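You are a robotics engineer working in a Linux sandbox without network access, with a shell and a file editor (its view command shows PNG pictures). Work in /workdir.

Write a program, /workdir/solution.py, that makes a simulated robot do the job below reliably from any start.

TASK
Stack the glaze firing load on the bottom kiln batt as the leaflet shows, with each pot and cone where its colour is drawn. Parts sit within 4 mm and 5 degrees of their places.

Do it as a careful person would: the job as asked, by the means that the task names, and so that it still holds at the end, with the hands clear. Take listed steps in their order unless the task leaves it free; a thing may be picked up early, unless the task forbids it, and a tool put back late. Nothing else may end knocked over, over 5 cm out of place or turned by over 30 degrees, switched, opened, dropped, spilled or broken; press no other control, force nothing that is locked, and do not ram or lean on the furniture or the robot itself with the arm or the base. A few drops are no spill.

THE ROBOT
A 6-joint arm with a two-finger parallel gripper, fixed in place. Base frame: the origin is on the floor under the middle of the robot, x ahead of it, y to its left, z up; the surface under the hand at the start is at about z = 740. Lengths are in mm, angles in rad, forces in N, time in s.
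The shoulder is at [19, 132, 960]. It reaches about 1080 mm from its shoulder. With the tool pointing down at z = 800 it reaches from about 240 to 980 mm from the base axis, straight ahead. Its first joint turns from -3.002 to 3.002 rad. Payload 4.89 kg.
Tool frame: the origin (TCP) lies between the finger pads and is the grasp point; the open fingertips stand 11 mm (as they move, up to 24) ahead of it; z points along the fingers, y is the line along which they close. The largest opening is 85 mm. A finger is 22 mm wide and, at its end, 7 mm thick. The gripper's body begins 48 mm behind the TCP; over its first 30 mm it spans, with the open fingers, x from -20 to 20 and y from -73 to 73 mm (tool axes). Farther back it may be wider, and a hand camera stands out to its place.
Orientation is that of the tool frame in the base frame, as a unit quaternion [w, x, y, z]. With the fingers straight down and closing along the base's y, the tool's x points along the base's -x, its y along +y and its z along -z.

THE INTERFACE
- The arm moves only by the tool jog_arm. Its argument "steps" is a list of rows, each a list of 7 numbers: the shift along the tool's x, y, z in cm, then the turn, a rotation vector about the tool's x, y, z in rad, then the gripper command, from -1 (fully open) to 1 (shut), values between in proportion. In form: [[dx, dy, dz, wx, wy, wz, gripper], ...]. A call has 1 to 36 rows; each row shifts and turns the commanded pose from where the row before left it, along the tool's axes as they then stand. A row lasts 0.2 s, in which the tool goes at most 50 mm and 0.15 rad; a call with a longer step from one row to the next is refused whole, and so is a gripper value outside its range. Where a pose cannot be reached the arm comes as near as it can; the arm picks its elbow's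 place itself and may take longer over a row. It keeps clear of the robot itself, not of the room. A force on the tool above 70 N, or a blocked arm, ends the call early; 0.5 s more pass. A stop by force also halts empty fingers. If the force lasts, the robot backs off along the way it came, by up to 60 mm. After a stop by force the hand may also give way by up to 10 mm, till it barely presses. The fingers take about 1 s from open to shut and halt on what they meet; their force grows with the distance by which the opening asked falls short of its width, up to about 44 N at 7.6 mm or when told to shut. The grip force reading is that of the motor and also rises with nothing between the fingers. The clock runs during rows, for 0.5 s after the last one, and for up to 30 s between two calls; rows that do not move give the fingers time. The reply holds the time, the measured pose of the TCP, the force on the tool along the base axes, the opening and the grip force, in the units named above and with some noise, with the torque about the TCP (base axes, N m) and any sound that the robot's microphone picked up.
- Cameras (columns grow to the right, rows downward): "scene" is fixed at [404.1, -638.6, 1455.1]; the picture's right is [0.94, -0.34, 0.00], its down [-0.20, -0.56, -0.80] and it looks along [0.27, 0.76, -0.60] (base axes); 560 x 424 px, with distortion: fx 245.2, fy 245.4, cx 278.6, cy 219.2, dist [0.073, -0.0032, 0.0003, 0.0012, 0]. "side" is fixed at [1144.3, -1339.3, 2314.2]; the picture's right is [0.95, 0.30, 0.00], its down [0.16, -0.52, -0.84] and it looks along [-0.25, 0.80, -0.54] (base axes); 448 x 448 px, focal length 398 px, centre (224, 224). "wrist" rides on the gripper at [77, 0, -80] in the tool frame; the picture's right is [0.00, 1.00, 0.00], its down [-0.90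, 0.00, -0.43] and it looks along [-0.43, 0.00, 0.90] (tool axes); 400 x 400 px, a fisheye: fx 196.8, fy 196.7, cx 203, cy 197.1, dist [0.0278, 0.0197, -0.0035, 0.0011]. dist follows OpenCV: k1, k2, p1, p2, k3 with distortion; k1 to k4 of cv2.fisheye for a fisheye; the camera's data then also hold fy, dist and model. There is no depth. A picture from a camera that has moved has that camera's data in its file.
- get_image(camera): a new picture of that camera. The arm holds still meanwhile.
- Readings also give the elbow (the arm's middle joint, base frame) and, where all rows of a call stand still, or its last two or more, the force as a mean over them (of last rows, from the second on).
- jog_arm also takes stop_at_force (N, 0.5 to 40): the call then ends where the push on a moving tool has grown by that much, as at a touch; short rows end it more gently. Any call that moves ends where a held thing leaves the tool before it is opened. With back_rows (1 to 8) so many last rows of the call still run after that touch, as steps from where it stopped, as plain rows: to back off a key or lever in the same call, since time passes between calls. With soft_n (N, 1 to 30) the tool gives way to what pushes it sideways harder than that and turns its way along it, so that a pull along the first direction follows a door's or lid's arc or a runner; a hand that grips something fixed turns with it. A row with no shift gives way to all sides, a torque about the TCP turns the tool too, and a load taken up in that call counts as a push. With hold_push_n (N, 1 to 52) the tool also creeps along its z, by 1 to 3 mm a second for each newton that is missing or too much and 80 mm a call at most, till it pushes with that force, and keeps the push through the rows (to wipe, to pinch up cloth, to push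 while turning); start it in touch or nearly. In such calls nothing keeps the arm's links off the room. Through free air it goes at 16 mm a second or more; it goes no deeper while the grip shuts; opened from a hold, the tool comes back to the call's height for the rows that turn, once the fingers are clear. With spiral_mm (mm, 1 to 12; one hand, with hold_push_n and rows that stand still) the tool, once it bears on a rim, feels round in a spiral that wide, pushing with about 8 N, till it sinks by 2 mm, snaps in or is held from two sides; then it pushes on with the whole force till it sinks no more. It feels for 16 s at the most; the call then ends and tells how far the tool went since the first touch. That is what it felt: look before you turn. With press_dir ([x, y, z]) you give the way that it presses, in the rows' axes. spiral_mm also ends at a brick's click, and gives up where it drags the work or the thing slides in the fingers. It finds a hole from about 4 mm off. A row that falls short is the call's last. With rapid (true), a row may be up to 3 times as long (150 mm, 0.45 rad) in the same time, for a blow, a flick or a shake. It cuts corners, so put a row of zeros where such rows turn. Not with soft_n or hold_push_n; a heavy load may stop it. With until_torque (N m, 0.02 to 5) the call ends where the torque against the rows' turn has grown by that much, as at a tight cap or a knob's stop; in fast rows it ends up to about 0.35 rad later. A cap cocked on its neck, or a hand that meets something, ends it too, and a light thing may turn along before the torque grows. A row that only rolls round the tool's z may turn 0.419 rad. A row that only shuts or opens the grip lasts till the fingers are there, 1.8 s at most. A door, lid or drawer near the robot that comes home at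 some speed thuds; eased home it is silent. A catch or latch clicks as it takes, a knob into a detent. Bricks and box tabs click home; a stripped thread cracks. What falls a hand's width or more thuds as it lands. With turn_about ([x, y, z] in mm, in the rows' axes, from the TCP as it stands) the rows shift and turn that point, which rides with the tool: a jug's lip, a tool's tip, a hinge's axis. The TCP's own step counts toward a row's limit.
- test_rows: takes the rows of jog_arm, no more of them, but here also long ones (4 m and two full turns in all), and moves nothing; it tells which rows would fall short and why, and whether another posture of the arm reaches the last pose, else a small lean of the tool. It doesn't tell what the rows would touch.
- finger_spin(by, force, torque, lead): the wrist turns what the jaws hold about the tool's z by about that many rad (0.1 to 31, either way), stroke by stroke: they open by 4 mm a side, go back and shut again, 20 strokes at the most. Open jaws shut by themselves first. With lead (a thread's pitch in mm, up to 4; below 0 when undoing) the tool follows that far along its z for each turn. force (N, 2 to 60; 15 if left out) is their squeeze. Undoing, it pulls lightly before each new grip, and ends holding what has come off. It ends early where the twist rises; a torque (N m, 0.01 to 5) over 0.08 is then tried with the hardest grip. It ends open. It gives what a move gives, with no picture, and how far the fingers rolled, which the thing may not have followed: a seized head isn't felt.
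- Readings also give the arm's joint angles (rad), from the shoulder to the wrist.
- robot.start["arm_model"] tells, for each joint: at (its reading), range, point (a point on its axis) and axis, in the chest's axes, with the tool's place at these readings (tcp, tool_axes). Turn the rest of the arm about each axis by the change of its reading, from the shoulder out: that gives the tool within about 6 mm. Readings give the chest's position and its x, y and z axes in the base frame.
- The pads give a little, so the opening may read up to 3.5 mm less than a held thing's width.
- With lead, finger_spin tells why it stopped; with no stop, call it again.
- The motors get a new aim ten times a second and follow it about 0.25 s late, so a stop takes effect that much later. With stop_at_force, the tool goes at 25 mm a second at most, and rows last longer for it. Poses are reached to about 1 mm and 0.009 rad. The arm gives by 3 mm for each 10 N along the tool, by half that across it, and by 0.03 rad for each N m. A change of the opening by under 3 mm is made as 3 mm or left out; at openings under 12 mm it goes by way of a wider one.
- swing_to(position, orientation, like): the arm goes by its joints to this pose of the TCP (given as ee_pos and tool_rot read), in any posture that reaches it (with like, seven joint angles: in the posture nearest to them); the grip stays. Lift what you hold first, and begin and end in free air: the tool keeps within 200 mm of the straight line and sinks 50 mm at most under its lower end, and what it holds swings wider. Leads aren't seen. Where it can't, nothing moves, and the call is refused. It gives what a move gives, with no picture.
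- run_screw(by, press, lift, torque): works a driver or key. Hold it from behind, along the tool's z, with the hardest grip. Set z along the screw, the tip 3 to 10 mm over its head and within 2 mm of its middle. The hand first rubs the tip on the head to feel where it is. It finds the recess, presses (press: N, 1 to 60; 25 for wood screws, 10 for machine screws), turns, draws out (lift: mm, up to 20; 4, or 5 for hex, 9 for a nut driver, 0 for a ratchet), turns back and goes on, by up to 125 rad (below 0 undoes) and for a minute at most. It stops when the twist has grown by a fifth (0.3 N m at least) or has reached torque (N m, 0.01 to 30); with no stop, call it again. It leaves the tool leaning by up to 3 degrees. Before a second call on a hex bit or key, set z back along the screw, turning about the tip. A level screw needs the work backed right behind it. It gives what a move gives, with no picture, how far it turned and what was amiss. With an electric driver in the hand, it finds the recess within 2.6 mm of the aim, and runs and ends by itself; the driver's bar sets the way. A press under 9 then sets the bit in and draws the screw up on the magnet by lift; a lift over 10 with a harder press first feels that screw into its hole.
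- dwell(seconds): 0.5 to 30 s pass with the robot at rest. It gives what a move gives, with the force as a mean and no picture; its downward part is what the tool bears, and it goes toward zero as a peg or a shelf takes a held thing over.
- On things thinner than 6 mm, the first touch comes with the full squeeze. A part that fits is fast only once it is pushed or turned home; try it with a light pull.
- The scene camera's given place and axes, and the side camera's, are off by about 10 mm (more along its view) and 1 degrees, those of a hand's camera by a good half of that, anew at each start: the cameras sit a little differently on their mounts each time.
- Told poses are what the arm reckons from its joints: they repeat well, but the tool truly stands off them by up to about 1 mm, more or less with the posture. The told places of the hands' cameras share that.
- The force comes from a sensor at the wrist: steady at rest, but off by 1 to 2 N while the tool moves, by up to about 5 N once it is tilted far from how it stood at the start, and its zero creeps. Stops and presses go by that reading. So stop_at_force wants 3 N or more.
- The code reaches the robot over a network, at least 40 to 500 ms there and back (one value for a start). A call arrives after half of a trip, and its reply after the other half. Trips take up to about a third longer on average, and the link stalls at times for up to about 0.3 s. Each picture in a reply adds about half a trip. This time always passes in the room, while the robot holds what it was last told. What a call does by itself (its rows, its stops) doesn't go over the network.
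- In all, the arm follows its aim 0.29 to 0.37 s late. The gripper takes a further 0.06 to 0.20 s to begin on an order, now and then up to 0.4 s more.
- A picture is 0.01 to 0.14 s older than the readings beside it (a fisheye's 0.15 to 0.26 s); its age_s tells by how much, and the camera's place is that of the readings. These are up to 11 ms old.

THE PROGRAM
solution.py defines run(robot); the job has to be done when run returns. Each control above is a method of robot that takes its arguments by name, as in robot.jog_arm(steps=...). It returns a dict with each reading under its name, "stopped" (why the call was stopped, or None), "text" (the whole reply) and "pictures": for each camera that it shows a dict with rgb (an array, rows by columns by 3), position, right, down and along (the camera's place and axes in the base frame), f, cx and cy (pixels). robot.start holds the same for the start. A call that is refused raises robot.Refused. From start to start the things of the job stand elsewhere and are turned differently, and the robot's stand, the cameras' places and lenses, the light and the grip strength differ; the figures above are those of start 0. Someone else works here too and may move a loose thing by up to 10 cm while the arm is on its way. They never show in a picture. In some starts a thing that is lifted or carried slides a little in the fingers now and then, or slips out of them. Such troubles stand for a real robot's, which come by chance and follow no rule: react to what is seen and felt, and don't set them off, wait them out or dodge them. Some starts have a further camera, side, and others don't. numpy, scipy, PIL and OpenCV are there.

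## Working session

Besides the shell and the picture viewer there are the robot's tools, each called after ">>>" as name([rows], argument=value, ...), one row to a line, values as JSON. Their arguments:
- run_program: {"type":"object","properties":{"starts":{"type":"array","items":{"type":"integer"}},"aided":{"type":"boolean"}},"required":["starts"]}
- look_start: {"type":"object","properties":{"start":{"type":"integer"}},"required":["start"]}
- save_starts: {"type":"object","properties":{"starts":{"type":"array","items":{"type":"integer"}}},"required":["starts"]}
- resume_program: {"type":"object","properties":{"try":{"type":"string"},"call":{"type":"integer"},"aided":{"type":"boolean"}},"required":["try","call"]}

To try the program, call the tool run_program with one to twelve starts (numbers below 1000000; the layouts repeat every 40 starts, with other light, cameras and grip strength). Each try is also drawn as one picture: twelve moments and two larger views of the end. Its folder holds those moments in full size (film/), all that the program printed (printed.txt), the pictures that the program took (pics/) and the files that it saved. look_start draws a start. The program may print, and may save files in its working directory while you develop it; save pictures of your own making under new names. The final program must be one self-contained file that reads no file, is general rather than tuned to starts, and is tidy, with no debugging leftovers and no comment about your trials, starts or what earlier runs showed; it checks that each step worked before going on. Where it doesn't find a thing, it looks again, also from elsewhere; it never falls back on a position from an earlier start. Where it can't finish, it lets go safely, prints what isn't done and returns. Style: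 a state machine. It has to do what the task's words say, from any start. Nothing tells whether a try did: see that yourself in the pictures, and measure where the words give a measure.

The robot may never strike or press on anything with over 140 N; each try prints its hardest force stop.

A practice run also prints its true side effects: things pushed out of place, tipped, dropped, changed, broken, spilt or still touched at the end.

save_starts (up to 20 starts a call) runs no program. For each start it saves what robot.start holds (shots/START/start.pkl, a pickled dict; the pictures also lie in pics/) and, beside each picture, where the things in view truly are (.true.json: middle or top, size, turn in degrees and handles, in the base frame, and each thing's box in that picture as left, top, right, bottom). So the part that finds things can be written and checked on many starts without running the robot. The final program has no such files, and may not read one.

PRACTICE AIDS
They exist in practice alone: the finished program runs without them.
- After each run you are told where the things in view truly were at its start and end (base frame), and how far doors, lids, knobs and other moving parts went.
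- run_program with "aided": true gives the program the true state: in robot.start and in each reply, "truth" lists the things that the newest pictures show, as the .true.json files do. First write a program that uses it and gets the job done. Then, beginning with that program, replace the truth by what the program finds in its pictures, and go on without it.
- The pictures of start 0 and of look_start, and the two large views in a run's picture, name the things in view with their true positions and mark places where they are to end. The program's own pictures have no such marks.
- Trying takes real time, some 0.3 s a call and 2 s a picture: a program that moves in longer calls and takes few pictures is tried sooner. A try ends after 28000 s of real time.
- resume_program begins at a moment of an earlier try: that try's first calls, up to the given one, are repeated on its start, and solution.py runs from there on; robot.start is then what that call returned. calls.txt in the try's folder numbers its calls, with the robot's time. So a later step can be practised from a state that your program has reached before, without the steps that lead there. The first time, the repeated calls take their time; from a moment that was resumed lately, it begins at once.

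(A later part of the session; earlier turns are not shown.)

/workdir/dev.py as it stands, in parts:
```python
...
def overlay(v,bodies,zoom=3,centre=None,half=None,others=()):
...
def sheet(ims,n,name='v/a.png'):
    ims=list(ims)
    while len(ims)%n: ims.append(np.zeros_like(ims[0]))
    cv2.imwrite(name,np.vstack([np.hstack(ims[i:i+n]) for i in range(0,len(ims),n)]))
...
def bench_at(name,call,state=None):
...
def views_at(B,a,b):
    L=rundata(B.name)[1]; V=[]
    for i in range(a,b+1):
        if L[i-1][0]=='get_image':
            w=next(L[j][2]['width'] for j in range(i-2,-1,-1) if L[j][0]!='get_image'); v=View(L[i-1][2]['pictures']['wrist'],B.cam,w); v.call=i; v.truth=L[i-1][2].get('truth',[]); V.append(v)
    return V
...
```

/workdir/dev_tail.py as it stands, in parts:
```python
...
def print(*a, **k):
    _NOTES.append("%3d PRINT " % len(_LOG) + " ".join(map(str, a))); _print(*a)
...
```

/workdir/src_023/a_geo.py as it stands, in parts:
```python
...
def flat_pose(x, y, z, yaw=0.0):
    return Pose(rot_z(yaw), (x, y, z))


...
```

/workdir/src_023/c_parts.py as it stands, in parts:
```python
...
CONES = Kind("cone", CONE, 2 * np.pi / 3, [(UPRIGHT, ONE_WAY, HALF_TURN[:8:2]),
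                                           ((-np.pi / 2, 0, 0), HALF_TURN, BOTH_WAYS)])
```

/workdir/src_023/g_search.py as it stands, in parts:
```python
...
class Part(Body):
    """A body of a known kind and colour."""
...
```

```bash
cd /workdir; cat src/g_search.py
```

```text
from f_fit import *
# ---------------------------------------------------------------- searching for parts

LOOSE = np.array([15, 15, 5, 0.15, 0.15, 0.4])
PLATE = np.array([30, 30, 2, 1e-4, 1e-4, 0.5])
FIRM, SLID = np.array([1.2, 0.5, 0.15, 0.01, 0.01, 0.02]), np.array([2.5, 0.5, 2.5, 0.02, 0.1, 0.03])
SWINGS = np.radians([0, 8, -8, 17, -17, 28, -28])
SLIDES = [(0, down) for down in range(-4, 25, 4)] + [(ahead, down) for ahead in (-12, -6, 6, 12) for down in (0, 7)]
SHELF_REST_Z = BOARD_Z + 20.0
FOUND, SURE = 0.26, 0.45
TILE = 72.0


class Part(Body):
    """A body of a known kind and colour."""

    def __init__(self, kind, colour, pose, give=LOOSE):
        super().__init__(kind.shape, pose, give, colour)
        self.kind, self.held, self.views = kind, False, []

    @property
    def sunk(self):
        """A standing cone's foot is out of sight in its hole."""
        return 12.0 if self.kind is CONES and self.pose.tilt < 0.5 and not self.held else -np.inf

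    @property
    def score(self):
        return self.support * self.match

    @property
    def rank(self):
        """The score, with a lead for parts that stand as they should."""
        return self.score * (1.0 if self.pose.tilt < 0.7 else 0.7)

    def copy(self, pose=None, give=None):
        twin = copy.copy(self)
        twin.pose, twin.give, twin.views = pose or self.pose, self.give if give is None else give, []
        return twin


def unhidden(view, colour, known):
    """1 where the picture can tell about this colour: not on the hand, the leaflet or things of that colour."""
    screens = [body for body in known if body.colour == colour or body.shape is LEAFLET]
    key = tuple(body.pose for body in screens)
    if view.maps.get("screens") != key:
        view.maps["screens"], view.maps["unhidden"] = key, view.clear * (1 - view.covered(screens))
    return view.maps["unhidden"]


class Volume:
    """A grid of points over a level frame, which tells where all views agree on a colour."""

    def __init__(self, views, frame, size, step, heights):
        self.views, self.frame, self.step, self.heights = views, frame, step, np.asarray(heights, float)
        self.xs, self.ys = (np.arange(-half, half + 1, step) for half in np.array(size) / 2)
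        x, y = np.meshgrid(self.xs, self.ys)
        plan = frame.to_world(np.dstack([x, y, np.full(x.shape, -frame.p[2])]))
        self.pixels = [np.vstack([view.pixels(plan + z * UP).round().astype(np.int16) for z in heights]) for view in views]
        self.weights = [(400 / np.linalg.norm(plan + np.mean(heights) * UP - view.place.p, axis=2)).astype(np.float32) ** 2
                        for view in views]

    def agreement(self, colour, known=()):
        votes, voters, layout = 0.0, 0.25, (len(self.heights), len(self.ys), len(self.xs))
        for view, pixels, weight in zip(self.views, self.pixels, self.weights):
            say = weight * sample(unhidden(view, colour, known), pixels).reshape(layout)
            votes, voters = votes + say * view.likeness(colour, pixels).reshape(layout), voters + say
        return votes / voters

    def tiles(self, colour, known):
        """The middles of the square tiles in which some of the colour shows."""
        patches = cv2.blur(self.agreement(colour, known).max(0), (4, 4)) > 0.6
        rows, columns = np.nonzero(patches)
        cells = np.unique(np.column_stack([self.xs[columns], self.ys[rows]]) // TILE, axis=0)
        return [self.frame @ flat_pose(*(cell + 0.5) * TILE, 0) for cell in cells]

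    def lookup(self, agreement, points):
        """The agreement at points of the room."""
        x, y, _ = np.moveaxis(self.frame.to_local(points), -1, 0)
        level = np.interp(points[..., 2], self.heights, np.arange(len(self.heights)))
        return ndimage.map_coordinates(agreement, [level, (y - self.ys[0]) / self.step, (x - self.xs[0]) / self.step],
                                       order=1)

    def response(self, agreement, shape, pose):
        """For each place, how much better the colour is agreed on inside the shape than around it."""
        half = int(shape.radius / self.step) + 3
        x, y = np.meshgrid(*[self.step * np.arange(-half, half + 1)] * 2)
        heights = pose.to_world(shape.corners)[:, 2]
        inside = around = count = 0.0
        for level, z in zip(agreement, self.heights):
            if heights.min() < z < heights.max():
                gap = shape.gap(pose.to_local(np.dstack([x, y, np.full(x.shape, z)])))
                core = (gap < 0).astype(np.float32)
                rim = cv2.dilate(core, np.ones((7, 7))) - cv2.dilate(core, np.ones((3, 3)))
                if core.any():
                    kernel = core - rim * core.sum() / rim.sum()
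                    inside, count = inside + cv2.filter2D(level, -1, kernel, borderType=cv2.BORDER_CONSTANT), count + core.sum()
        return inside / count if count else np.zeros_like(agreement[0])

    def guesses(self, kind, colour, known, floors, count):
        """Likely poses for parts of a kind, as (strength, pose), the likeliest first."""
        agreement, found = self.agreement(colour, known), []
        for rest in kind.rests:
            poses = [rest.pose(yaw, floor) for floor in floors for yaw in rest.headings]
            responses = np.array([self.response(agreement, kind.shape, pose) for pose in poses])
            best = responses.max(0)
            for _ in range(count):
                row, column = np.unravel_index(best.argmax(), best.shape)
                if best[row, column] < 0.15:
                    break
                spot = self.frame @ flat_pose(self.xs[column], self.ys[row], -self.frame.p[2])
                pose = poses[responses[:, row, column].argmax()]
                found.append((float(best[row, column]), [spot @ flat_pose(0, 0, 0, turn) @ pose for turn in rest.turns]))
                cv2.circle(best, (int(column), int(row)), int(max(22.0, 0.6 * kind.shape.radius) / self.step), 0, -1)
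        return sorted(found, key=lambda guess: -guess[0])


def nearest_views(views, point, count, known=()):
    """The views that show the point from closest by."""
    screens = [body for body in known if body.shape is LEAFLET]
    showing = [view for view in views if view.shows(view.pixels(point))[0]
               and not any(screen.hides(point[None], view.place.p)[0] for screen in screens)]
    return sorted(showing, key=lambda view: np.linalg.norm(view.place.p - point))[:count]


def colour_inside(body, views, others=()):
    """How much the visible points of a body look like its colour. A white flank takes the colour of its floor."""
    points, inside = body.shape.roof(body.pose.R[2]) if body.colour == "white" else body.shape.inner, []
    points = body.pose.to_world(points[points[:, 2] > body.sunk])
    for view in views:
        pixels = view.pixels(points)
        keep = view.shows(pixels)
        for other in in_the_way(others, body, view.place.p):
            keep &= ~other.hides(points, view.place.p)
        inside.extend(view.likeness(body.colour, pixels[None])[0][keep])
    return inside


def colour_match(body, views, others=()):
    """How much of the body has its colour, less how much of its surroundings has."""
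    inside, outside = colour_inside(body, views, others), []
    for view in views:
        _, pixels, normals, kinds = visible_contour(body, view, in_the_way(others, body, view.place.p))
        around = (pixels + 3.5 * normals)[None, kinds == OUTLINE]
        if around.size:
            usable = sample(unhidden(view, body.colour, others), around) > 0
            outside.extend(view.likeness(body.colour, around)[usable])
    return float(np.mean(inside) - sum(outside) / (len(outside) + 20)) if len(inside) > 10 else 0.0


def refine(part, views, others=(), rough_give=None, rough=(7, 5, 3), axes=np.eye(3)):
    """A copy of the part, fitted by its edges and rated. With a rough give it is first fitted by its colour."""
    fitted = part.copy(give=rough_give)
    if rough_give is not None:
        fit([fitted], views, rough, by_colour=True, others=others, axes=axes)
    fitted.give = part.give
    fit([fitted], views, (3.5, 2.5, 1.5, 1.5), others=others, axes=axes)
    fitted.match = colour_match(fitted, views, others)
    return fitted


def settle(part, views, others=()):
    """The best of several fits that begin a few millimetres round the part's pose; near ones are preferred."""
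    tries = [refine(part, views, others), refine(part, views, others, part.give, (5, 3))]
    tries += [refine(part.copy(part.pose.shifted(shift)), views, others) for shift in ring(3.0, 0, count=5)]
    return max(tries, key=lambda one: one.support * np.exp(-(np.linalg.norm(one.centre - part.centre) / 12) ** 2))


def polish(part, views, others=()):
    """The best of several fits for a part that may also be tilted."""
    tries = [refine(part, views, others, give) for give in (None, LEVEL, LOOSE)]
    start = max(tries[:2], key=lambda one: one.score)
    for lean in 0.25 * np.array([(1, 0, 0), (-1, 0, 0), (0, 1, 0), (0, -1, 0)]):
        tries.append(refine(part.copy(start.pose.turned(lean, start.centre)), views, others))
    return max(tries, key=lambda one: one.score)


def right_way_round(part, views, others):
    """The part's pose; a lying prop's is turned end for end if its white spigot shows at the other end."""

    def spigot_shows(pose):
        spigot, stem = (Body(shape, pose, colour="white") for shape in (SPIGOT, STEM))
        return np.subtract(colour_inside(spigot, views, [stem, *others]), 0.6).sum()

    if part.kind is not PROPS or abs(part.pose.R[2, 2]) > 0.7:
        return part.pose
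    return max(part.pose, part.pose @ Pose(rot(OVERTURNED), PROP_HEIGHT * UP), key=spigot_shows)


def find_in_hand(part, view, holds, others):
    """The held part as the view shows it: in one of the holds that it had, unless it has plainly slid or swung."""
    tool = view.tool
    pads, across = tool.to_world((0, 0, fingertip(view.opening) - 9)), tool.R[:, 1]

    def fitted(pose, give, reaches):
        one = part.copy(pose, give)
        fit([one], [view], reaches, others=others, axes=tool.R)
        return one

    def coloured(one):
        return np.mean(colour_inside(one, [view], others) or 0.0)

    def gain(one):
        """How many more edge points it explains, less a toll for the slide and the swing."""
        slide = (one.pose.to_world(firm.pose.to_local(pads)) - pads) / [4, 4, 12]
        toll = 4 + 0.05 * one.seen + slide @ slide + (apart(one.pose, firm.pose)[1] / 0.25) ** 2
        return one.support * one.seen - firm.support * max(firm.seen, one.seen) - toll if one.support > 0.35 else -1

    last = part.copy(tool @ holds[-1], FIRM)
    shown, unscreened = (len(visible_contour(last, view, screens)[0]) for screens in (others, ()))
    if shown < 0.7 * unscreened:
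        return last
    fits = [(fitted(tool @ hold, FIRM, reaches), (tool @ hold).to_world(part.shape.middle))
            for hold in holds for reaches in ((3, 2, 1.5, 1.5), (1.5, 1.5), (0.8,))]
    firm = max(fits, key=lambda pair: pair[0].support - 0.03 * np.linalg.norm(pair[0].centre - pair[1]) ** 2)[0]
    tries = [fitted(last.pose.turned(swing * across, pads).shifted(ahead * np.cross(across, UP) - down * UP),
                    SLID, (5, 3, 2, 1.5, 1.5)) for swing in SWINGS for ahead, down in SLIDES]
    slid = [one for one in tries if gain(one) > 0 and coloured(one) > coloured(firm) - 0.15]
    return max(slid, key=gain, default=firm)


def rides_on(body, base):
    """Whether a body stands in a hollow of another."""
    shape, seats = HOLLOWS.get(base.shape, (None, None))
    return (body.shape is shape and body.pose.tilt < 0.3
            and np.linalg.norm(base.pose.to_world(seats) - body.pose.p, axis=1).min() < 7)


def overlap(a, b):
    """Whether two bodies claim much of the same space."""
    if np.linalg.norm(a.centre - b.centre) > a.shape.radius + b.shape.radius or rides_on(a, b) or rides_on(b, a):
        return False
    return max((one.gap(other.pose.to_world(other.shape.inner)) < 0).mean() for one, other in ((a, b), (b, a))) > 0.15


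def outline_guesses(views, tiles, kind, known, count):
    """Likely poses by edges alone, for a part that doesn't stand out in colour. The tiles lie on their floors."""
    steps = np.arange(1.5 - TILE / 2, TILE / 2, 3.0)
    shifts = np.array([(x, y, 0) for x in steps for y in steps])
    grains, found = {}, []
    for view in views:
        explained = view.covered([body for body in known if body.shape not in (BATT, SHELF)], 3)
        for plate in (body for body in known if body.shape in (BATT, SHELF)):
            for column, row in visible_contour(plate, view)[1]:
                cv2.circle(explained, (round(column), round(row)), 3, 1, -1)
        grains[view] = view.grain * (view.clear * (1 - explained))[..., None]
    for tile in tiles:
        near = nearest_views(views, tile.p + 20 * UP, 4, known)
        for rest in kind.rests:
            for yaw in rest.headings:
                body, scores = Body(kind.shape, tile @ rest.pose(yaw)), np.zeros(len(shifts))
                for view in near:
                    points, _, normals, _ = (a[::3] for a in visible_contour(body, view))
                    if len(points):
                        pixels = view.pixels(body.pose.to_world(points) + (shifts @ tile.R.T)[:, None])
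                        x, y = normals.T
                        scores += (sample(grains[view], pixels) * np.c_[x * x - y * y, 2 * x * y]).sum(2).mean(1)
                spot = tile @ Pose(p=shifts[scores.argmax()])
                found.append((scores.max() / (len(near) + 1), [spot @ rest.pose(yaw + turn) for turn in rest.turns]))
    chosen = []
    for strength, poses in sorted(found, key=lambda guess: -guess[0])[:40]:
        if all(np.linalg.norm(poses[0].p - other[0].p) > 14 for _, other in chosen):
            chosen.append((strength, poses))
    return chosen[:count]


def fit_guesses(guesses, kind, colour, views, known):
    """A fitted and rated part for each guess that is worth it."""
    parts = []
    for strength, poses in guesses:
        if strength > 0.4 * guesses[0][0]:
            tries = [Part(kind, colour, pose) for pose in poses]
            near = nearest_views(views, tries[0].centre, 5, known)
            best = max((refine(one, near, known, give) for one in tries for give in (LEVEL, None)), key=lambda one: one.score)
            if best.score > 0.2 and not any(overlap(best, other) and best.rank < 0.5 * other.rank for other in parts):
                best = max(best, polish(best, near, known), key=lambda one: one.score)
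            best.views = near
            parts.append(best)
    return parts


def find_plates(views, camera):
    """The batt and the shelf, or None. They also calibrate the camera."""
    volume = Volume(views, flat_pose(500, 100, 0), (1200, 2000), 8, [TABLE_Z + 6, SHELF_REST_Z + 4])
    pairs = [(strength + other_strength, batt[0], shelf[0])
             for strength, batt in volume.guesses(BATTS, "white", [], [TABLE_Z], 3)
             for other_strength, shelf in volume.guesses(SHELVES, "white", [], [SHELF_REST_Z], 3)
             if np.linalg.norm(batt[0].p - shelf[0].p) > 140]
    for _, batt, shelf in sorted(pairs, key=lambda pair: -pair[0]):
        plates = [Part(BATTS, "white", batt, LEVEL), Part(SHELVES, "white", shelf, PLATE)]
        fit(plates, views, (10, 8, 6), by_colour=True, camera=camera)
        fit(plates, views, (5, 4, 3, 2), camera=camera)
        for shifts in (ring(10.0, 0, count=6), []):
            for plate in plates:
                reseat(plate, views, shifts)
            fit(plates, views, (4, 3, 2, 1.5, 1.5), camera=camera)
        if min(plate.support for plate in plates) > 0.38:
            return plates
        camera.correct(np.zeros(6))
    return None


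def reseat(plate, views, shifts=()):
    """Put a plate where it fits best: either way round, and from its own or a shifted start."""
    tries = [plate.copy(plate.pose.shifted(shift) @ flat_pose(0, 0, 0, turn)) for shift in [0.0, *shifts] for turn in BOTH_WAYS]
    for one in tries:
        fit([one], views, (4, 3, 2, 1.5) if len(shifts) else (2, 1.5))
    plate.pose = max(tries, key=lambda one: one.support).pose


def colour_cast(plates, views):
    """How the light tints what is white."""
    colours = [np.zeros((0, 3))]
    for plate in plates:
        for view in nearest_views(views, plate.centre, 5):
            pixels = view.pixels(plate.pose.to_world(plate.shape.roof(UP)))
            colours.append(sample(view.smooth, pixels[None])[0][view.shows(pixels)])
    colours = np.vstack(colours)
    colours = colours[colours.max(1) < 250]
    return np.median(tints(colours), 1) - PLATE_TINT if len(colours) > 60 else np.zeros(2)


def find_leaflet(views, plates):
    """The leaflet that faces the batt, or None."""
    batt = plates[0].pose
    volume = Volume(views, flat_pose(*batt.p[:2], 0), (1400, 1400), 10, np.arange(745, 1040, 20))
    agreement = volume.agreement("white", plates)
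    across, up = np.linspace(-195, 195, 5), np.linspace(15, 290, 5)
    page = [(x, y, 0) for x in across for y in up]
    beside = ([(x, y, 0) for x in (-226, 226) for y in up] + [(x, 320, 0) for x in across]
              + [(x, -8, 14) for x in np.repeat(across, 2)])
    weights = np.repeat([1 / len(page), -1 / len(beside)], [len(page), len(beside)])
    slope = Pose(rot((LEAFLET_SLOPE, 0, 0)), (0, 0, TABLE_Z + 3.5))
    offsets = np.array([(x, y, 0) for x in range(-360, 361, 15) for y in range(75, 480, 15)], float)
    guesses = []
    for yaw in np.radians(np.arange(0, 360, 5)):
        facing = flat_pose(*batt.p[:2], 0, yaw)
        scores = volume.lookup(agreement, facing.to_world(offsets[:, None] + slope.to_world(page + beside))) @ weights
        guesses.append((scores.max(), facing @ slope.shifted(offsets[scores.argmax()])))
    leaflets = [Body(LEAFLET, pose, LEVEL, "white") for _, pose in sorted(guesses, key=lambda guess: -guess[0])[:3]]
    for leaflet in leaflets:
        fit([leaflet], views, (14, 10, 7, 5, 3), by_colour=True)
        fit([leaflet], views, (4, 3, 2, 1.5))
    best = max(leaflets, key=lambda leaflet: leaflet.support)
    return best if best.support > 0.25 else None


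def find_boards(views, frame, size, known):
    """The wooden boards that the parts are laid out on."""
    boards = []
    for _, (pose,) in Volume(views, frame, size, 6, [BOARD_Z - 1]).guesses(BOARDS, "board", [], [TABLE_Z], 3):
        board = Body(BOARD, pose, LEVEL, "board")
        fit([board], views, (12, 8, 5), by_colour=True, others=known)
        fit([board], views, (4, 3, 2), others=known)
        if board.support > 0.3 and not any(overlap(board, other) for other in boards):
            boards.append(board)
    return boards


# ---------------------------------------------------------------- reading the leaflet

POT_COLOURS = ["blue", "yellow", "teal", "pink", "green"]

# Where the page shows the pots on the setters (step 3), and the pots and cones of the finished load.
DRAWN_LOWER_POTS = [(34.5, 238.5), (47.2, 223.0), (73.0, 233.0)]
DRAWN_UPPER_POTS = [(-120.5, 78.5), (-75.5, 70.5)]
DRAWN_CONES = [(-117.5, 61.0), (-104.8, 59.5), (-93.1, 58.5)]


def drawn_colours(view, leaflet, spots, half_width):
    """The colour that a view shows at each spot of the page."""
    patch = np.array([(x, y, 0) for x in np.linspace(-half_width, half_width, 5) for y in np.linspace(-3, 3, 7)])
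    pixels = view.pixels(leaflet.pose.to_world(np.array([(*spot, 0) for spot in spots])[:, None] + patch))
    if not sample(view.clear, pixels).all():
        return None
    return np.median(sample(view.rgb, pixels), axis=1)


def name_pots(colours, cast):
    """The names of the five pots' colours, or None if they aren't plain."""
    drawn = np.column_stack(tints(colours)) - cast - NEUTRAL
    known = np.array([COLOURS[name][:2] for name in POT_COLOURS]) - NEUTRAL
    agreement = unit(drawn) @ unit(known).T
    best = agreement.argmax(1)
    plain = len(set(best)) == 5 and agreement.max(1).min() > 0.8 and np.linalg.norm(drawn, axis=1).min() > 0.12
    return [POT_COLOURS[index] for index in best] if plain else None


def name_cones(colours):
    """The names of the three cones' colours, or None if they aren't plain."""
    redness, brightness = tints(colours)[0], colours.mean(1)
    *others, red = np.argsort(redness)
    grey, white = sorted(others, key=lambda index: brightness[index])
    if redness[red] - redness[others].max() < 0.15 or brightness[white] < 1.25 * brightness[grey]:
        return None
    return [{red: "red", white: "white", grey: "grey"}[index] for index in range(3)]
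```

```bash
cd /workdir; sed -n 235,256p runs/023_start1178/notes.txt; cat snaps.py; cat dev.py
```

```text
216 1462 plan aside holder inf None
216 1464 plan drag 7.54 ([48.41 -0.00 16.00] <389.3 928.8 791.1 y-110.1 t145.0> [1.07 1.23 0.79 2.62 1.49 -0.12] <457.7 912.4 749.0 y-139.7 t0.0>)
216 1464 == LOCATE
218 1485 locate [0.57 -0.02 -0.00] 0.71 0.51 219 (0.55 0.97 0.33)
218 1485 == DRAG
221 1503 hooked <0.4 0.2 1.0 y-0.2 t0.1> [-0.06 0.31 -1.04] [2.00 -1.30 2.50]
222 1515 dragged False [30.44 -53.59 -0.94] [1.40 1.30 3.80]
223 1519 == SEEK
229 1555 recheck terracotta holder <462.1 905.9 748.6 y-152.3 t0.8> 0.45 630 0.08
229 1556 found terracotta holder <462.2 905.5 749.0 y-152.2 t0.0> 0.45 630 True
229 1556 recheck red cone <349.4 872.4 749.4 y139.5 t0.2> 0.65 154 0.64
229 1556 recheck white cone <436.4 790.6 751.3 y16.9 t0.2> 0.58 165 0.54
229 1556 recheck grey cone <391.4 827.7 745.5 y20.8 t12.8> 0.36 80 0.33
229 1558 found grey cone <581.6 734.3 748.9 y15.5 t10.1> 0.54 79 False
229 1558 candidates grey cone (<593.6 719.0 772.1 y62.9 t114.8> 0.50 0.76) (<393.3 834.4 749.4 y20.1 t3.1> 0.65 0.53) (<590.5 725.2 742.9 y16.2 t9.4> 0.63 0.84) (<581.6 734.3 748.9 y15.5 t10.1> 0.68 0.79) (<391.4 827.7 745.5 y20.8 t12.8> 0.59 0.61)
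229 1558 == CHOOSE
229 1558 look ahead 5.99
229 1563 plan aside holder 4.75 (2.00 None 42 7.00 -0.56 0.00 False 42.00 [1.12 1.24 0.75 2.45 1.89 -2.58] <693.8 355.9 749.0 y150.8 t0.0>)
229 1563 == LOCATE
231 1585 locate [-0.25 0.27 0.00] 0.60 0.75 160 (0.96 0.82)
231 1585 == PICK
234 1602 gripped <0.6 0.0 -0.8 y0.1 t0.5> [0.80 0.40 1.10] 28.00 38.70
import sys,pickle,cv2,numpy as np,glob
r=glob.glob('/workdir/runs/'+sys.argv[1])[0]
_,L,S=pickle.load(open(r+'/log.pkl','rb'))
S={n:b for n,b in S}
crop=None; n=3; names=[]
for a in sys.argv[2:]:
    if a.startswith('c'): crop=list(map(int,a[1:].split(',')))
    elif a.startswith('n'): n=int(a[1:])
    else: names.append(int(a))
ims=[]
for k in names:
    if 's%03d'%k in S: im=cv2.imdecode(S['s%03d'%k],1)
    else: im=cv2.resize(np.asarray(L[k-1][2]['pictures']['wrist']['rgb'])[:,:,::-1].astype(np.uint8),None,fx=2,fy=2,interpolation=cv2.INTER_CUBIC)
    if crop: im=im[2*crop[1]:2*crop[3],2*crop[0]:2*crop[2]].copy()
    cv2.putText(im,str(k),(5,20),0,.7,(255,255,0),2); ims.append(im)
while len(ims)%n: ims.append(ims[0]*0)
cv2.imwrite('v/a.png',np.vstack([np.hstack(ims[i:i+n]) for i in range(0,len(ims),n)]))
import sys,pickle,glob,os,time; sys.path.insert(0,'/workdir/src')
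import importlib
for f in sorted(glob.glob('/workdir/src/[a-j]_*.py')):
    globals().update(vars(importlib.import_module(os.path.basename(f)[:-3])))
np.set_printoptions(suppress=True,linewidth=200)
def load(path):
    L=pickle.load(open(path+'/log.pkl','rb'))
    s=L[0]['state']; cam=Camera(L[0]['pictures']['wrist'],Pose(rotation_of(s['tool_rot']),s['ee_pos']))
    V=[];T={}
    for l in L:
        v=View(l['pictures']['wrist'],cam,l['state']['width']); v.tag=l.get('tag'); v.truth=l.get('truth',[]); V.append(v)
        for t in l.get('truth',[]): T[(t['name'],tuple(t['centre']))]=t
    return cam,V,list(T.values())
def named(T,n): return [t for t in T if n in t['name']]
def tpose(t): return flat_pose(*t['centre'][:2],t['foot_top_z'][0],np.radians(t['yaw']))
def overlay(v,bodies,zoom=3,centre=None,half=None,others=()):
    im=cv2.resize(v.rgb.astype(np.uint8)[:,:,::-1],None,fx=zoom,fy=zoom,interpolation=cv2.INTER_CUBIC).copy()
    m=cv2.resize(v.clear.astype(np.float32),None,fx=zoom,fy=zoom); cs,_=cv2.findContours((m>.5).astype(np.uint8),cv2.RETR_LIST,cv2.CHAIN_APPROX_NONE); cv2.drawContours(im,cs,-1,(255,255,0),1)
    for b in bodies:
        _,px,_,k=visible_contour(b,v,[o for o in [*bodies,*others] if o is not b])
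        for p,kk in zip((px+.5)*zoom-.5,k): cv2.circle(im,tuple((p*16).round().astype(int)),12,[(0,0,255),(255,0,255),(0,200,0)][kk],-1,cv2.LINE_AA,4)
    if centre is not None:
        c=((v.pixels(np.asarray(centre,float))+.5)*zoom).astype(int); h=int(half*zoom)
        im=cv2.copyMakeBorder(im,2000,2000,2000,2000,cv2.BORDER_CONSTANT)[c[1]-h+2000:c[1]+h+2000,c[0]-h+2000:c[0]+h+2000]
    return im
def sheet(ims,n,name='v/a.png'):
    ims=list(ims)
    while len(ims)%n: ims.append(np.zeros_like(ims[0]))
    cv2.imwrite(name,np.vstack([np.hstack(ims[i:i+n]) for i in range(0,len(ims),n)]))
RUNS=sorted(glob.glob('/workdir/runs/007_*'))+sorted(glob.glob('/workdir/runs/006_*'))
def calibrated(r):
    cam,V,T=load(r)
    b=Body(BATT,tpose(named(T,'batt')[0]),LEVEL); s=Body(SHELF,tpose(named(T,'shelf')[0]),LEVEL*[1,1,100,1,1,1])
    fit([b,s],V,(10,8,6,4,3,2,1.5,1.5),camera=cam); cam.calibrated=True
    for v in V: v.forget()
    return cam,V,T,b,s

def setup(r):
    cam,V,T=load(r); O=[v for v in V if v.tag=='over']
    P=find_plates(O,cam); cam.calibrated=True
    for v in V: v.forget()
    fit(P,V,(3,2,1.5,1.5),camera=cam)
    L=find_leaflet(O,P)
    return cam,V,T,P,L
def F(x,n=1): return np.round(np.asarray(x,float),n).tolist()
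KINDS={k.name:k for k in(BATTS,SHELVES,SETTERS,POTS,PROPS,HOLDERS,CONES)}
def dataset(name):
    r=glob.glob('/workdir/runs/'+name)[0]; st,L,*rest=pickle.load(open(r+'/log.pkl','rb'))
    D=pickle.load(open(r+'/set.pkl','rb')) if os.path.exists(r+'/set.pkl') else rest[1]
    cam=Camera(st['pictures']['wrist'],Pose(rotation_of(st['tool_rot']),st['ee_pos'])); cam.told_mount=Pose(*D['mount']); cam.correct(D['error']); cam.calibrated=True
    leaflet=Body(LEAFLET,Pose(*D['leaflet']),LEVEL,'white'); V=[]
    for k in D['looks']:
        o=L[k['call']-1][2]; v=View(o['pictures']['wrist'],cam,k['width']); v.call,v.state,v.truth=k['call'],k['state'],o.get('truth',[]); v.parts=[]; v.part=None; v.leaflet=leaflet
        for n,c,p,held,placed,mine in k['parts']:
            q=Part(KINDS[n],c,Pose(*p)); q.held,q.placed=held,placed; v.parts.append(q)
            if mine: v.part=q
        v.goal=k['goal'] and Pose(*k['goal']); V.append(v)
    return cam,V
def of(v,kind): return next(p for p in v.parts if p.kind is kind)
def rest(v,p): return [q for q in v.parts if q is not p]+[v.leaflet]
import builtins
def _f(x):
    if isinstance(x, Pose): return "<%.1f %.1f %.1f y%.0f t%.0f>" % (*x.p, np.degrees(x.yaw), np.degrees(x.tilt))
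    if isinstance(x, (float, np.floating)): return "%.2f" % x
    if isinstance(x, np.ndarray): return "[" + " ".join(_f(v) for v in x) + "]"
    if isinstance(x, (tuple, list)): return "(" + " ".join(_f(v) for v in x) + ")"
    return str(x)
builtins.note=lambda *a: os.environ.get('LOUD') and print(*map(_f,a),flush=True)
def truth_of(start):
    import json; T={}
    for f in glob.glob(f'/workdir/shots/{start%40}/pics/*.true.json'):
        J=json.load(open(f))
        for t in (J if isinstance(J,list) else J['things']): T[(t['name'],tuple(t['centre']))]=t
    return list(T.values())
def from_pics(name,first=0,last=10**9,widths=85):
    import json
    V=[];cam=None
    for f in sorted(glob.glob(f'/workdir/runs/{name}/pics/*_wrist.json')):
        J=json.load(open(f)); J['rgb']=cv2.imread(f[:-4]+'png')[:,:,::-1]; n=int(os.path.basename(f)[:3])
        if cam is None: cam=Camera(J,Pose(rotation_of([0,0,1,0]),np.array(J['position'])-rotation_of([0,0,1,0])@[77,0,-80]))
        elif first<=n<=last: V.append(View(J,cam,widths))
    return cam,V
from functools import lru_cache
@lru_cache(None)
def rundata(name):
    r='/workdir/runs/'+name; st,L,_=pickle.load(open(r+'/log.pkl','rb')); return st,L,pickle.load(open(r+'/states.pkl','rb'))
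def bench_at(name,call,state=None):
    st,L,S=rundata(name); c,n,D=[s for s in S if s[0]<=call and state in(None,s[1])][-1]
    B=Bench([],Body(LEAFLET,Pose(*D['leaflet']),LEVEL,'white')); B.places=places_for(['blue','yellow','teal','pink','green'],['red','white','grey']); B.mine=None
    B.boards=[Body(BOARD,Pose(*p),LEVEL,'board') for p in D['boards']]; B.fixtures=[Body(RACK if r else BATTENS,Pose(*p)) for r,p in D['fixtures']]
    for k,col,p,held,i,mine,standing in D['parts']:
        q=Part(KINDS[k],col,Pose(*p),STANDING if standing else LOOSE); q.held=held; B.parts.append(q)
        if i is not None: B.places[i].part=q
        if mine: B.mine=q
    for pl in B.places:
        if pl.part: pl.seat=B.only(pl.base).pose.inv()@pl.part.pose
    cam=Camera(st['pictures']['wrist'],Pose(rotation_of(st['tool_rot']),st['ee_pos'])); cam.told_mount=Pose(*D['mount']); cam.correct(D['error']); cam.calibrated=True; cam.cast=D['cast']
    B.cam,B.name,B.D=cam,name,D
    return B
def views_at(B,a,b):
    L=rundata(B.name)[1]; V=[]
    for i in range(a,b+1):
        if L[i-1][0]=='get_image':
            w=next(L[j][2]['width'] for j in range(i-2,-1,-1) if L[j][0]!='get_image'); v=View(L[i-1][2]['pictures']['wrist'],B.cam,w); v.call=i; v.truth=L[i-1][2].get('truth',[]); V.append(v)
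    return V
def true_at(name,call,what):
    return [(t['name'],t['centre'],t['yaw'],t['tilt']) for t in rundata(name)[1][call-1][2].get('truth',[]) if what in t['name']]
```

```bash
cd /workdir; export OMP_NUM_THREADS=1 OPENBLAS_NUM_THREADS=1; cat > t_1178.py <<'E'
from dev import *
B=bench_at('023_start1178',229,'CHOOSE')
V=views_at(B,224,229)
g=[p for p in B.parts if p.colour=='grey'][0]
real=Part(CONES,'grey',flat_pose(392.6,832.1,749,np.radians(15)))
print([v.call for v in V])
sheet([overlay(v,[g,real],2) for v in V],3)
E
python t_1178.py
```

```text
[225, 227, 229]
```

View /workdir/v/a.png

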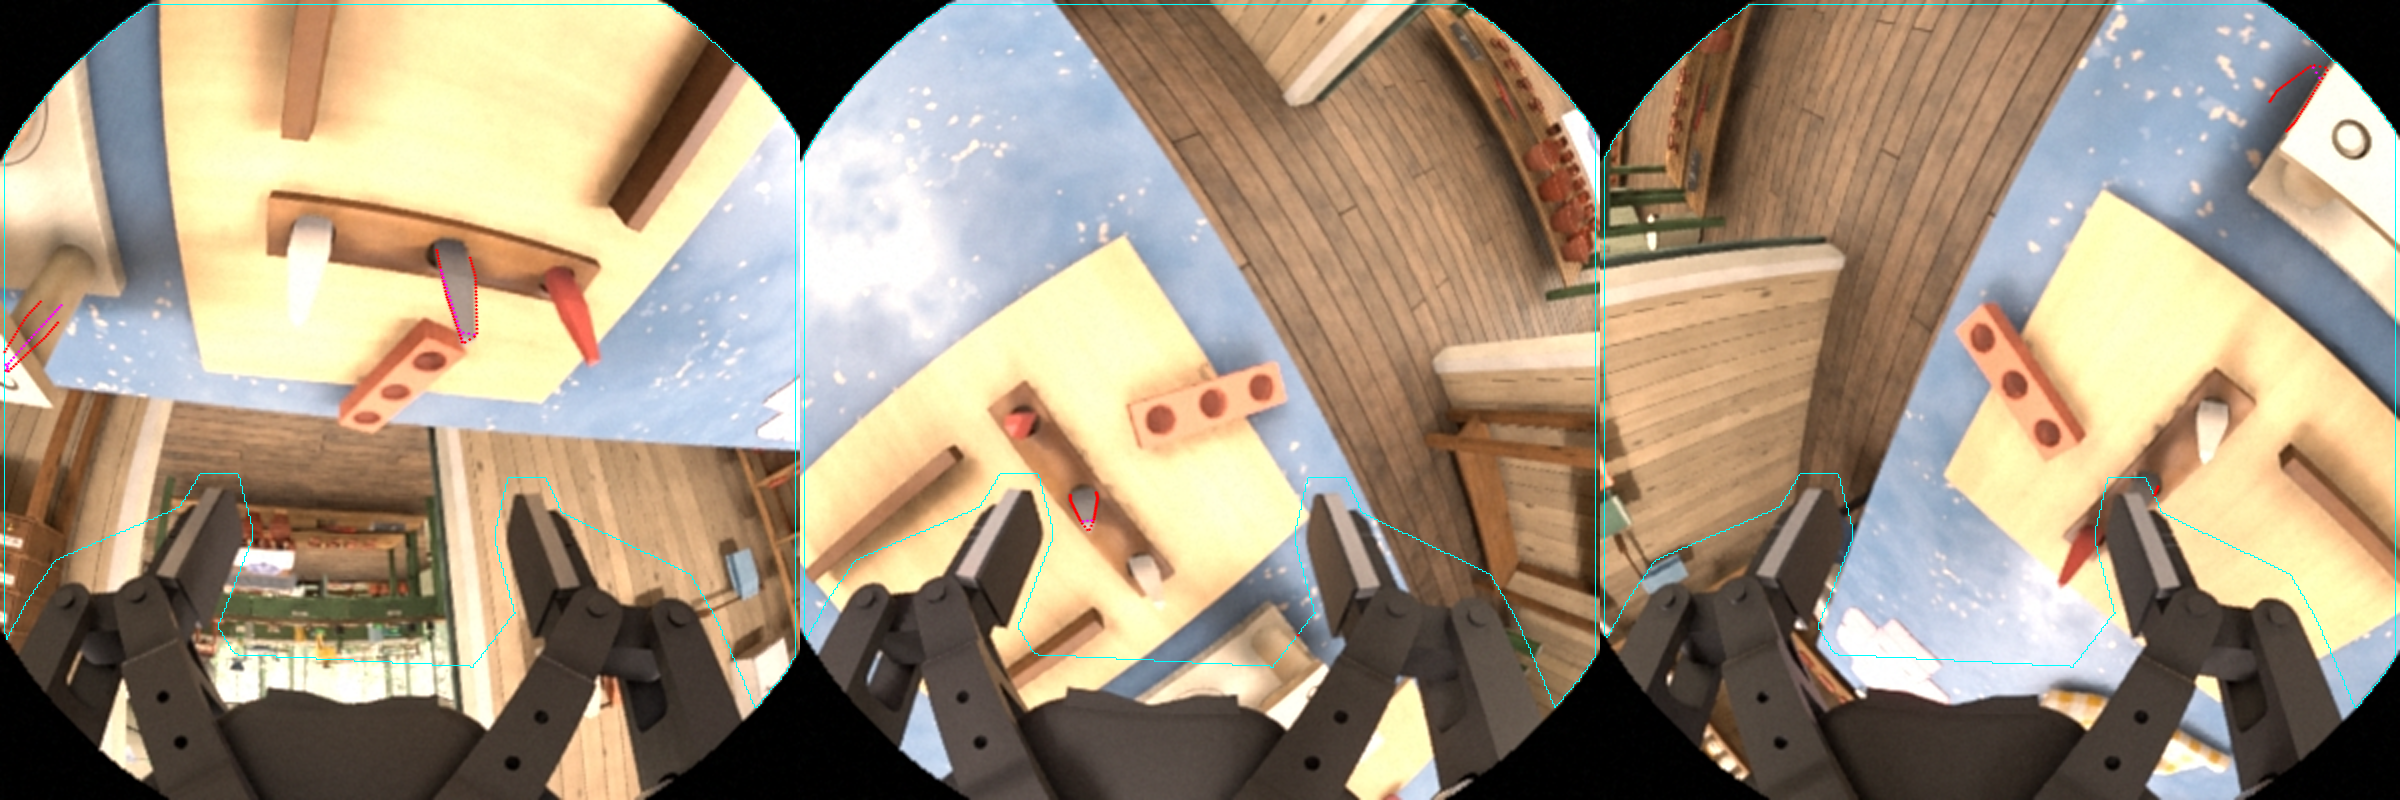

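```bash
cd /workdir; grep -B7 -A12 "shut to 39" runs/023_start1168/notes.txt runs/023_start1184/notes.txt runs/021_start1131/notes.txt | cut -d/ -f2- | cut -c1-220; grep -h "gripped" runs/023_*/notes.txt | awk '{print $(NF-1)}' | sort -n | uniq -c | awk '$2>34 && $2<46'
```

```text
023_start1168/notes.txt- 97  609 check <-1.0 0.6 0.0 y102.5 t0.0> 0.72 96
023_start1168/notes.txt- 97  609 == CHOOSE
023_start1168/notes.txt- 97  612 plan step 3: yellow pot at [0.0, -36.0] on the batt <792.2 -267.4 749.0 y85.3 t0.0> 0.61 (39 12 0.00 7.00 0.00 [-0.52 0.88 1.21 2.08 1.57 1.39])
023_start1168/notes.txt- 97  612 == LOCATE
023_start1168/notes.txt- 99  631 locate [0.09 -0.72 0.00] 0.76 0.85 112 (0.89 0.95 0.56 0.58 0.99)
023_start1168/notes.txt- 99  631 == PICK
023_start1168/notes.txt-102  643 gripped <0.5 0.1 0.7 y0.4 t0.2> [-0.10 0.10 0.50] 38.80 0.10
023_start1168/notes.txt:102 PRINT pick: the fingers shut to 39 mm on the pot
023_start1168/notes.txt-102  643 == RECOVER
023_start1168/notes.txt-104  647 == SEEK
023_start1168/notes.txt-110  678 recheck yellow pot <789.9 -266.8 749.8 y84.0 t3.1> -0.00 348 -0.00
023_start1168/notes.txt-110  678 recheck teal pot <873.6 -267.9 749.0 y106.5 t0.4> 0.68 357 0.67
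023_start1168/notes.txt-110  679 recheck pink pot <873.6 -180.2 748.8 y124.7 t1.0> 0.53 308 0.51
023_start1168/notes.txt-110  679 recheck green pot <774.2 -157.7 749.5 y99.7 t0.3> 0.56 304 0.56
023_start1168/notes.txt-110  679 recheck white prop <683.8 -161.8 749.6 y82.4 t0.3> 0.56 372 0.54
023_start1168/notes.txt-110  681 found yellow pot <720.1 -221.9 749.0 y49.0 t0.0> 0.57 359 True
023_start1168/notes.txt-110  681 candidates yellow pot (<720.4 -222.6 749.1 y50.7 t0.9> 0.71 0.82) (<734.9 -229.4 763.9 y-124.6 t79.7> 0.30 0.63) (<720.4 -222.6 749.1 y27.0 t1.0> 0.71 0.81) (<720.4 -222.6 749.1 y-40.4 t1
023_start1168/notes.txt-110  681 == CHOOSE
023_start1168/notes.txt-110  683 plan step 3: yellow pot at [0.0, -36.0] on the batt <720.1 -221.9 749.0 y49.0 t0.0> 0.61 (39 12 0.00 7.00 0.00 [-0.52 0.71 1.53 2.24 1.57 0.98])
023_start1168/notes.txt-110  683 == LOCATE
--
023_start1184/notes.txt- 84  591 check <-0.4 -0.1 -0.0 y-60.5 t0.0> 0.76 95
023_start1184/notes.txt- 84  591 == CHOOSE
023_start1184/notes.txt- 84  594 plan step 3: blue pot at [-60.0, 32.0] on the batt <763.8 -281.7 749.0 y158.6 t0.0> 0.60 (39 12 0.00 7.00 0.00 [-0.56 0.83 1.30 2.13 1.57 -0.97])
023_start1184/notes.txt- 84  594 == LOCATE
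023_start1184/notes.txt- 86  605 locate [0.30 0.56 -0.00] 0.81 0.98 108 (0.98 0.95 0.94 0.99 0.98 0.99)
023_start1184/notes.txt- 86  606 == PICK
023_start1184/notes.txt- 89  619 gripped <-0.5 -0.2 -0.2 y0.0 t0.4> [-0.30 0.10 -0.20] 39.10 0.10
023_start1184/notes.txt: 89 PRINT pick: the fingers shut to 39 mm on the pot
023_start1184/notes.txt- 89  619 == RECOVER
023_start1184/notes.txt- 91  623 == SEEK
023_start1184/notes.txt- 97  645 recheck blue pot <766.3 -281.4 748.9 y153.6 t9.0> -0.00 343 -0.00
023_start1184/notes.txt- 97  645 recheck yellow pot <743.3 -366.9 748.6 y74.8 t0.9> 0.58 360 0.57
023_start1184/notes.txt- 97  646 recheck teal pot <808.8 -376.2 748.9 y68.2 t0.4> 0.52 307 0.51
023_start1184/notes.txt- 97  646 recheck pink pot <859.5 -304.1 748.5 y115.8 t0.9> 0.53 377 0.53
023_start1184/notes.txt- 97  646 recheck green pot <787.0 -182.9 749.2 y121.9 t0.9> 0.48 280 0.47
023_start1184/notes.txt- 97  646 recheck white prop <592.1 -319.4 740.3 y38.6 t0.2> 0.61 246 0.59
023_start1184/notes.txt- 97  646 recheck white prop <662.5 -191.3 749.1 y105.4 t0.2> 0.41 378 0.40
023_start1184/notes.txt- 97  647 found blue pot <812.8 -246.2 749.0 y6.6 t0.0> 0.55 341 True
023_start1184/notes.txt- 97  647 candidates blue pot (<813.4 -246.3 749.1 y8.8 t0.9> 0.63 0.91) (<799.9 -233.9 764.1 y48.6 t76.6> 0.31 0.76) (<814.8 -249.8 796.5 y-0.1 t177.0> 0.25 0.76) (<815.3 -248.2 744.5 y1.1 t3.9> 0
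023_start1184/notes.txt- 97  647 == CHOOSE
--
021_start1131/notes.txt-210  892 == CHOOSE
021_start1131/notes.txt-210  893 look ahead 2.95
021_start1131/notes.txt-210  895 plan step 6: green pot at [66.0, 36.0] on the shelf <732.8 -109.1 749.0 y31.6 t0.0> 0.63 (39 12 0.00 7.00 0.00 [-0.36 0.68 1.59 2.26 1.57 -0.12])
021_start1131/notes.txt-210  895 == LOCATE
021_start1131/notes.txt-212  902 locate [-0.33 -0.02 -0.00] 0.63 0.97 111 (0.92 0.97)
021_start1131/notes.txt-212  902 == PICK
021_start1131/notes.txt-215  910 gripped <0.1 -0.3 0.9 y0.1 t0.3> [-1.00 -0.60 -0.50] 39.20 0.00
021_start1131/notes.txt:215 PRINT pick: the fingers shut to 39 mm on the pot
021_start1131/notes.txt-215  910 == RECOVER
021_start1131/notes.txt-217  913 == SEEK
021_start1131/notes.txt-223  928 recheck pink pot <823.4 -173.3 748.2 y67.6 t0.0> 0.63 340 0.60
021_start1131/notes.txt-223  928 recheck green pot <731.8 -124.1 753.9 y26.6 t24.4> -0.00 379 -0.00
021_start1131/notes.txt-223  930 found green pot <700.4 -186.6 749.0 y5.5 t0.0> 0.57 346 True
021_start1131/notes.txt-223  930 candidates green pot (<700.5 -186.6 748.8 y3.6 t0.2> 0.64 0.91) (<701.7 -185.1 742.9 y35.4 t4.2> 0.28 0.81)
021_start1131/notes.txt-223  930 == CHOOSE
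021_start1131/notes.txt-223  931 look ahead 2.95
021_start1131/notes.txt-223  934 plan step 6: green pot at [66.0, 36.0] on the shelf <700.4 -186.6 749.0 y5.5 t0.0> 0.63 (39 12 0.00 7.00 0.00 [-0.49 0.65 1.64 2.29 1.57 0.73])
021_start1131/notes.txt-223  934 == LOCATE
021_start1131/notes.txt-225  946 locate [-0.08 -0.03 0.00] 0.62 0.95 109 (0.97 0.95)
021_start1131/notes.txt-225  946 == PICK
      1 38.80
      1 39.10
      1 44.70
      4 44.80
      1 44.90
      2 45.00
      4 45.10
      5 45.20
      1 45.30
      1 45.40
     14 45.60
```

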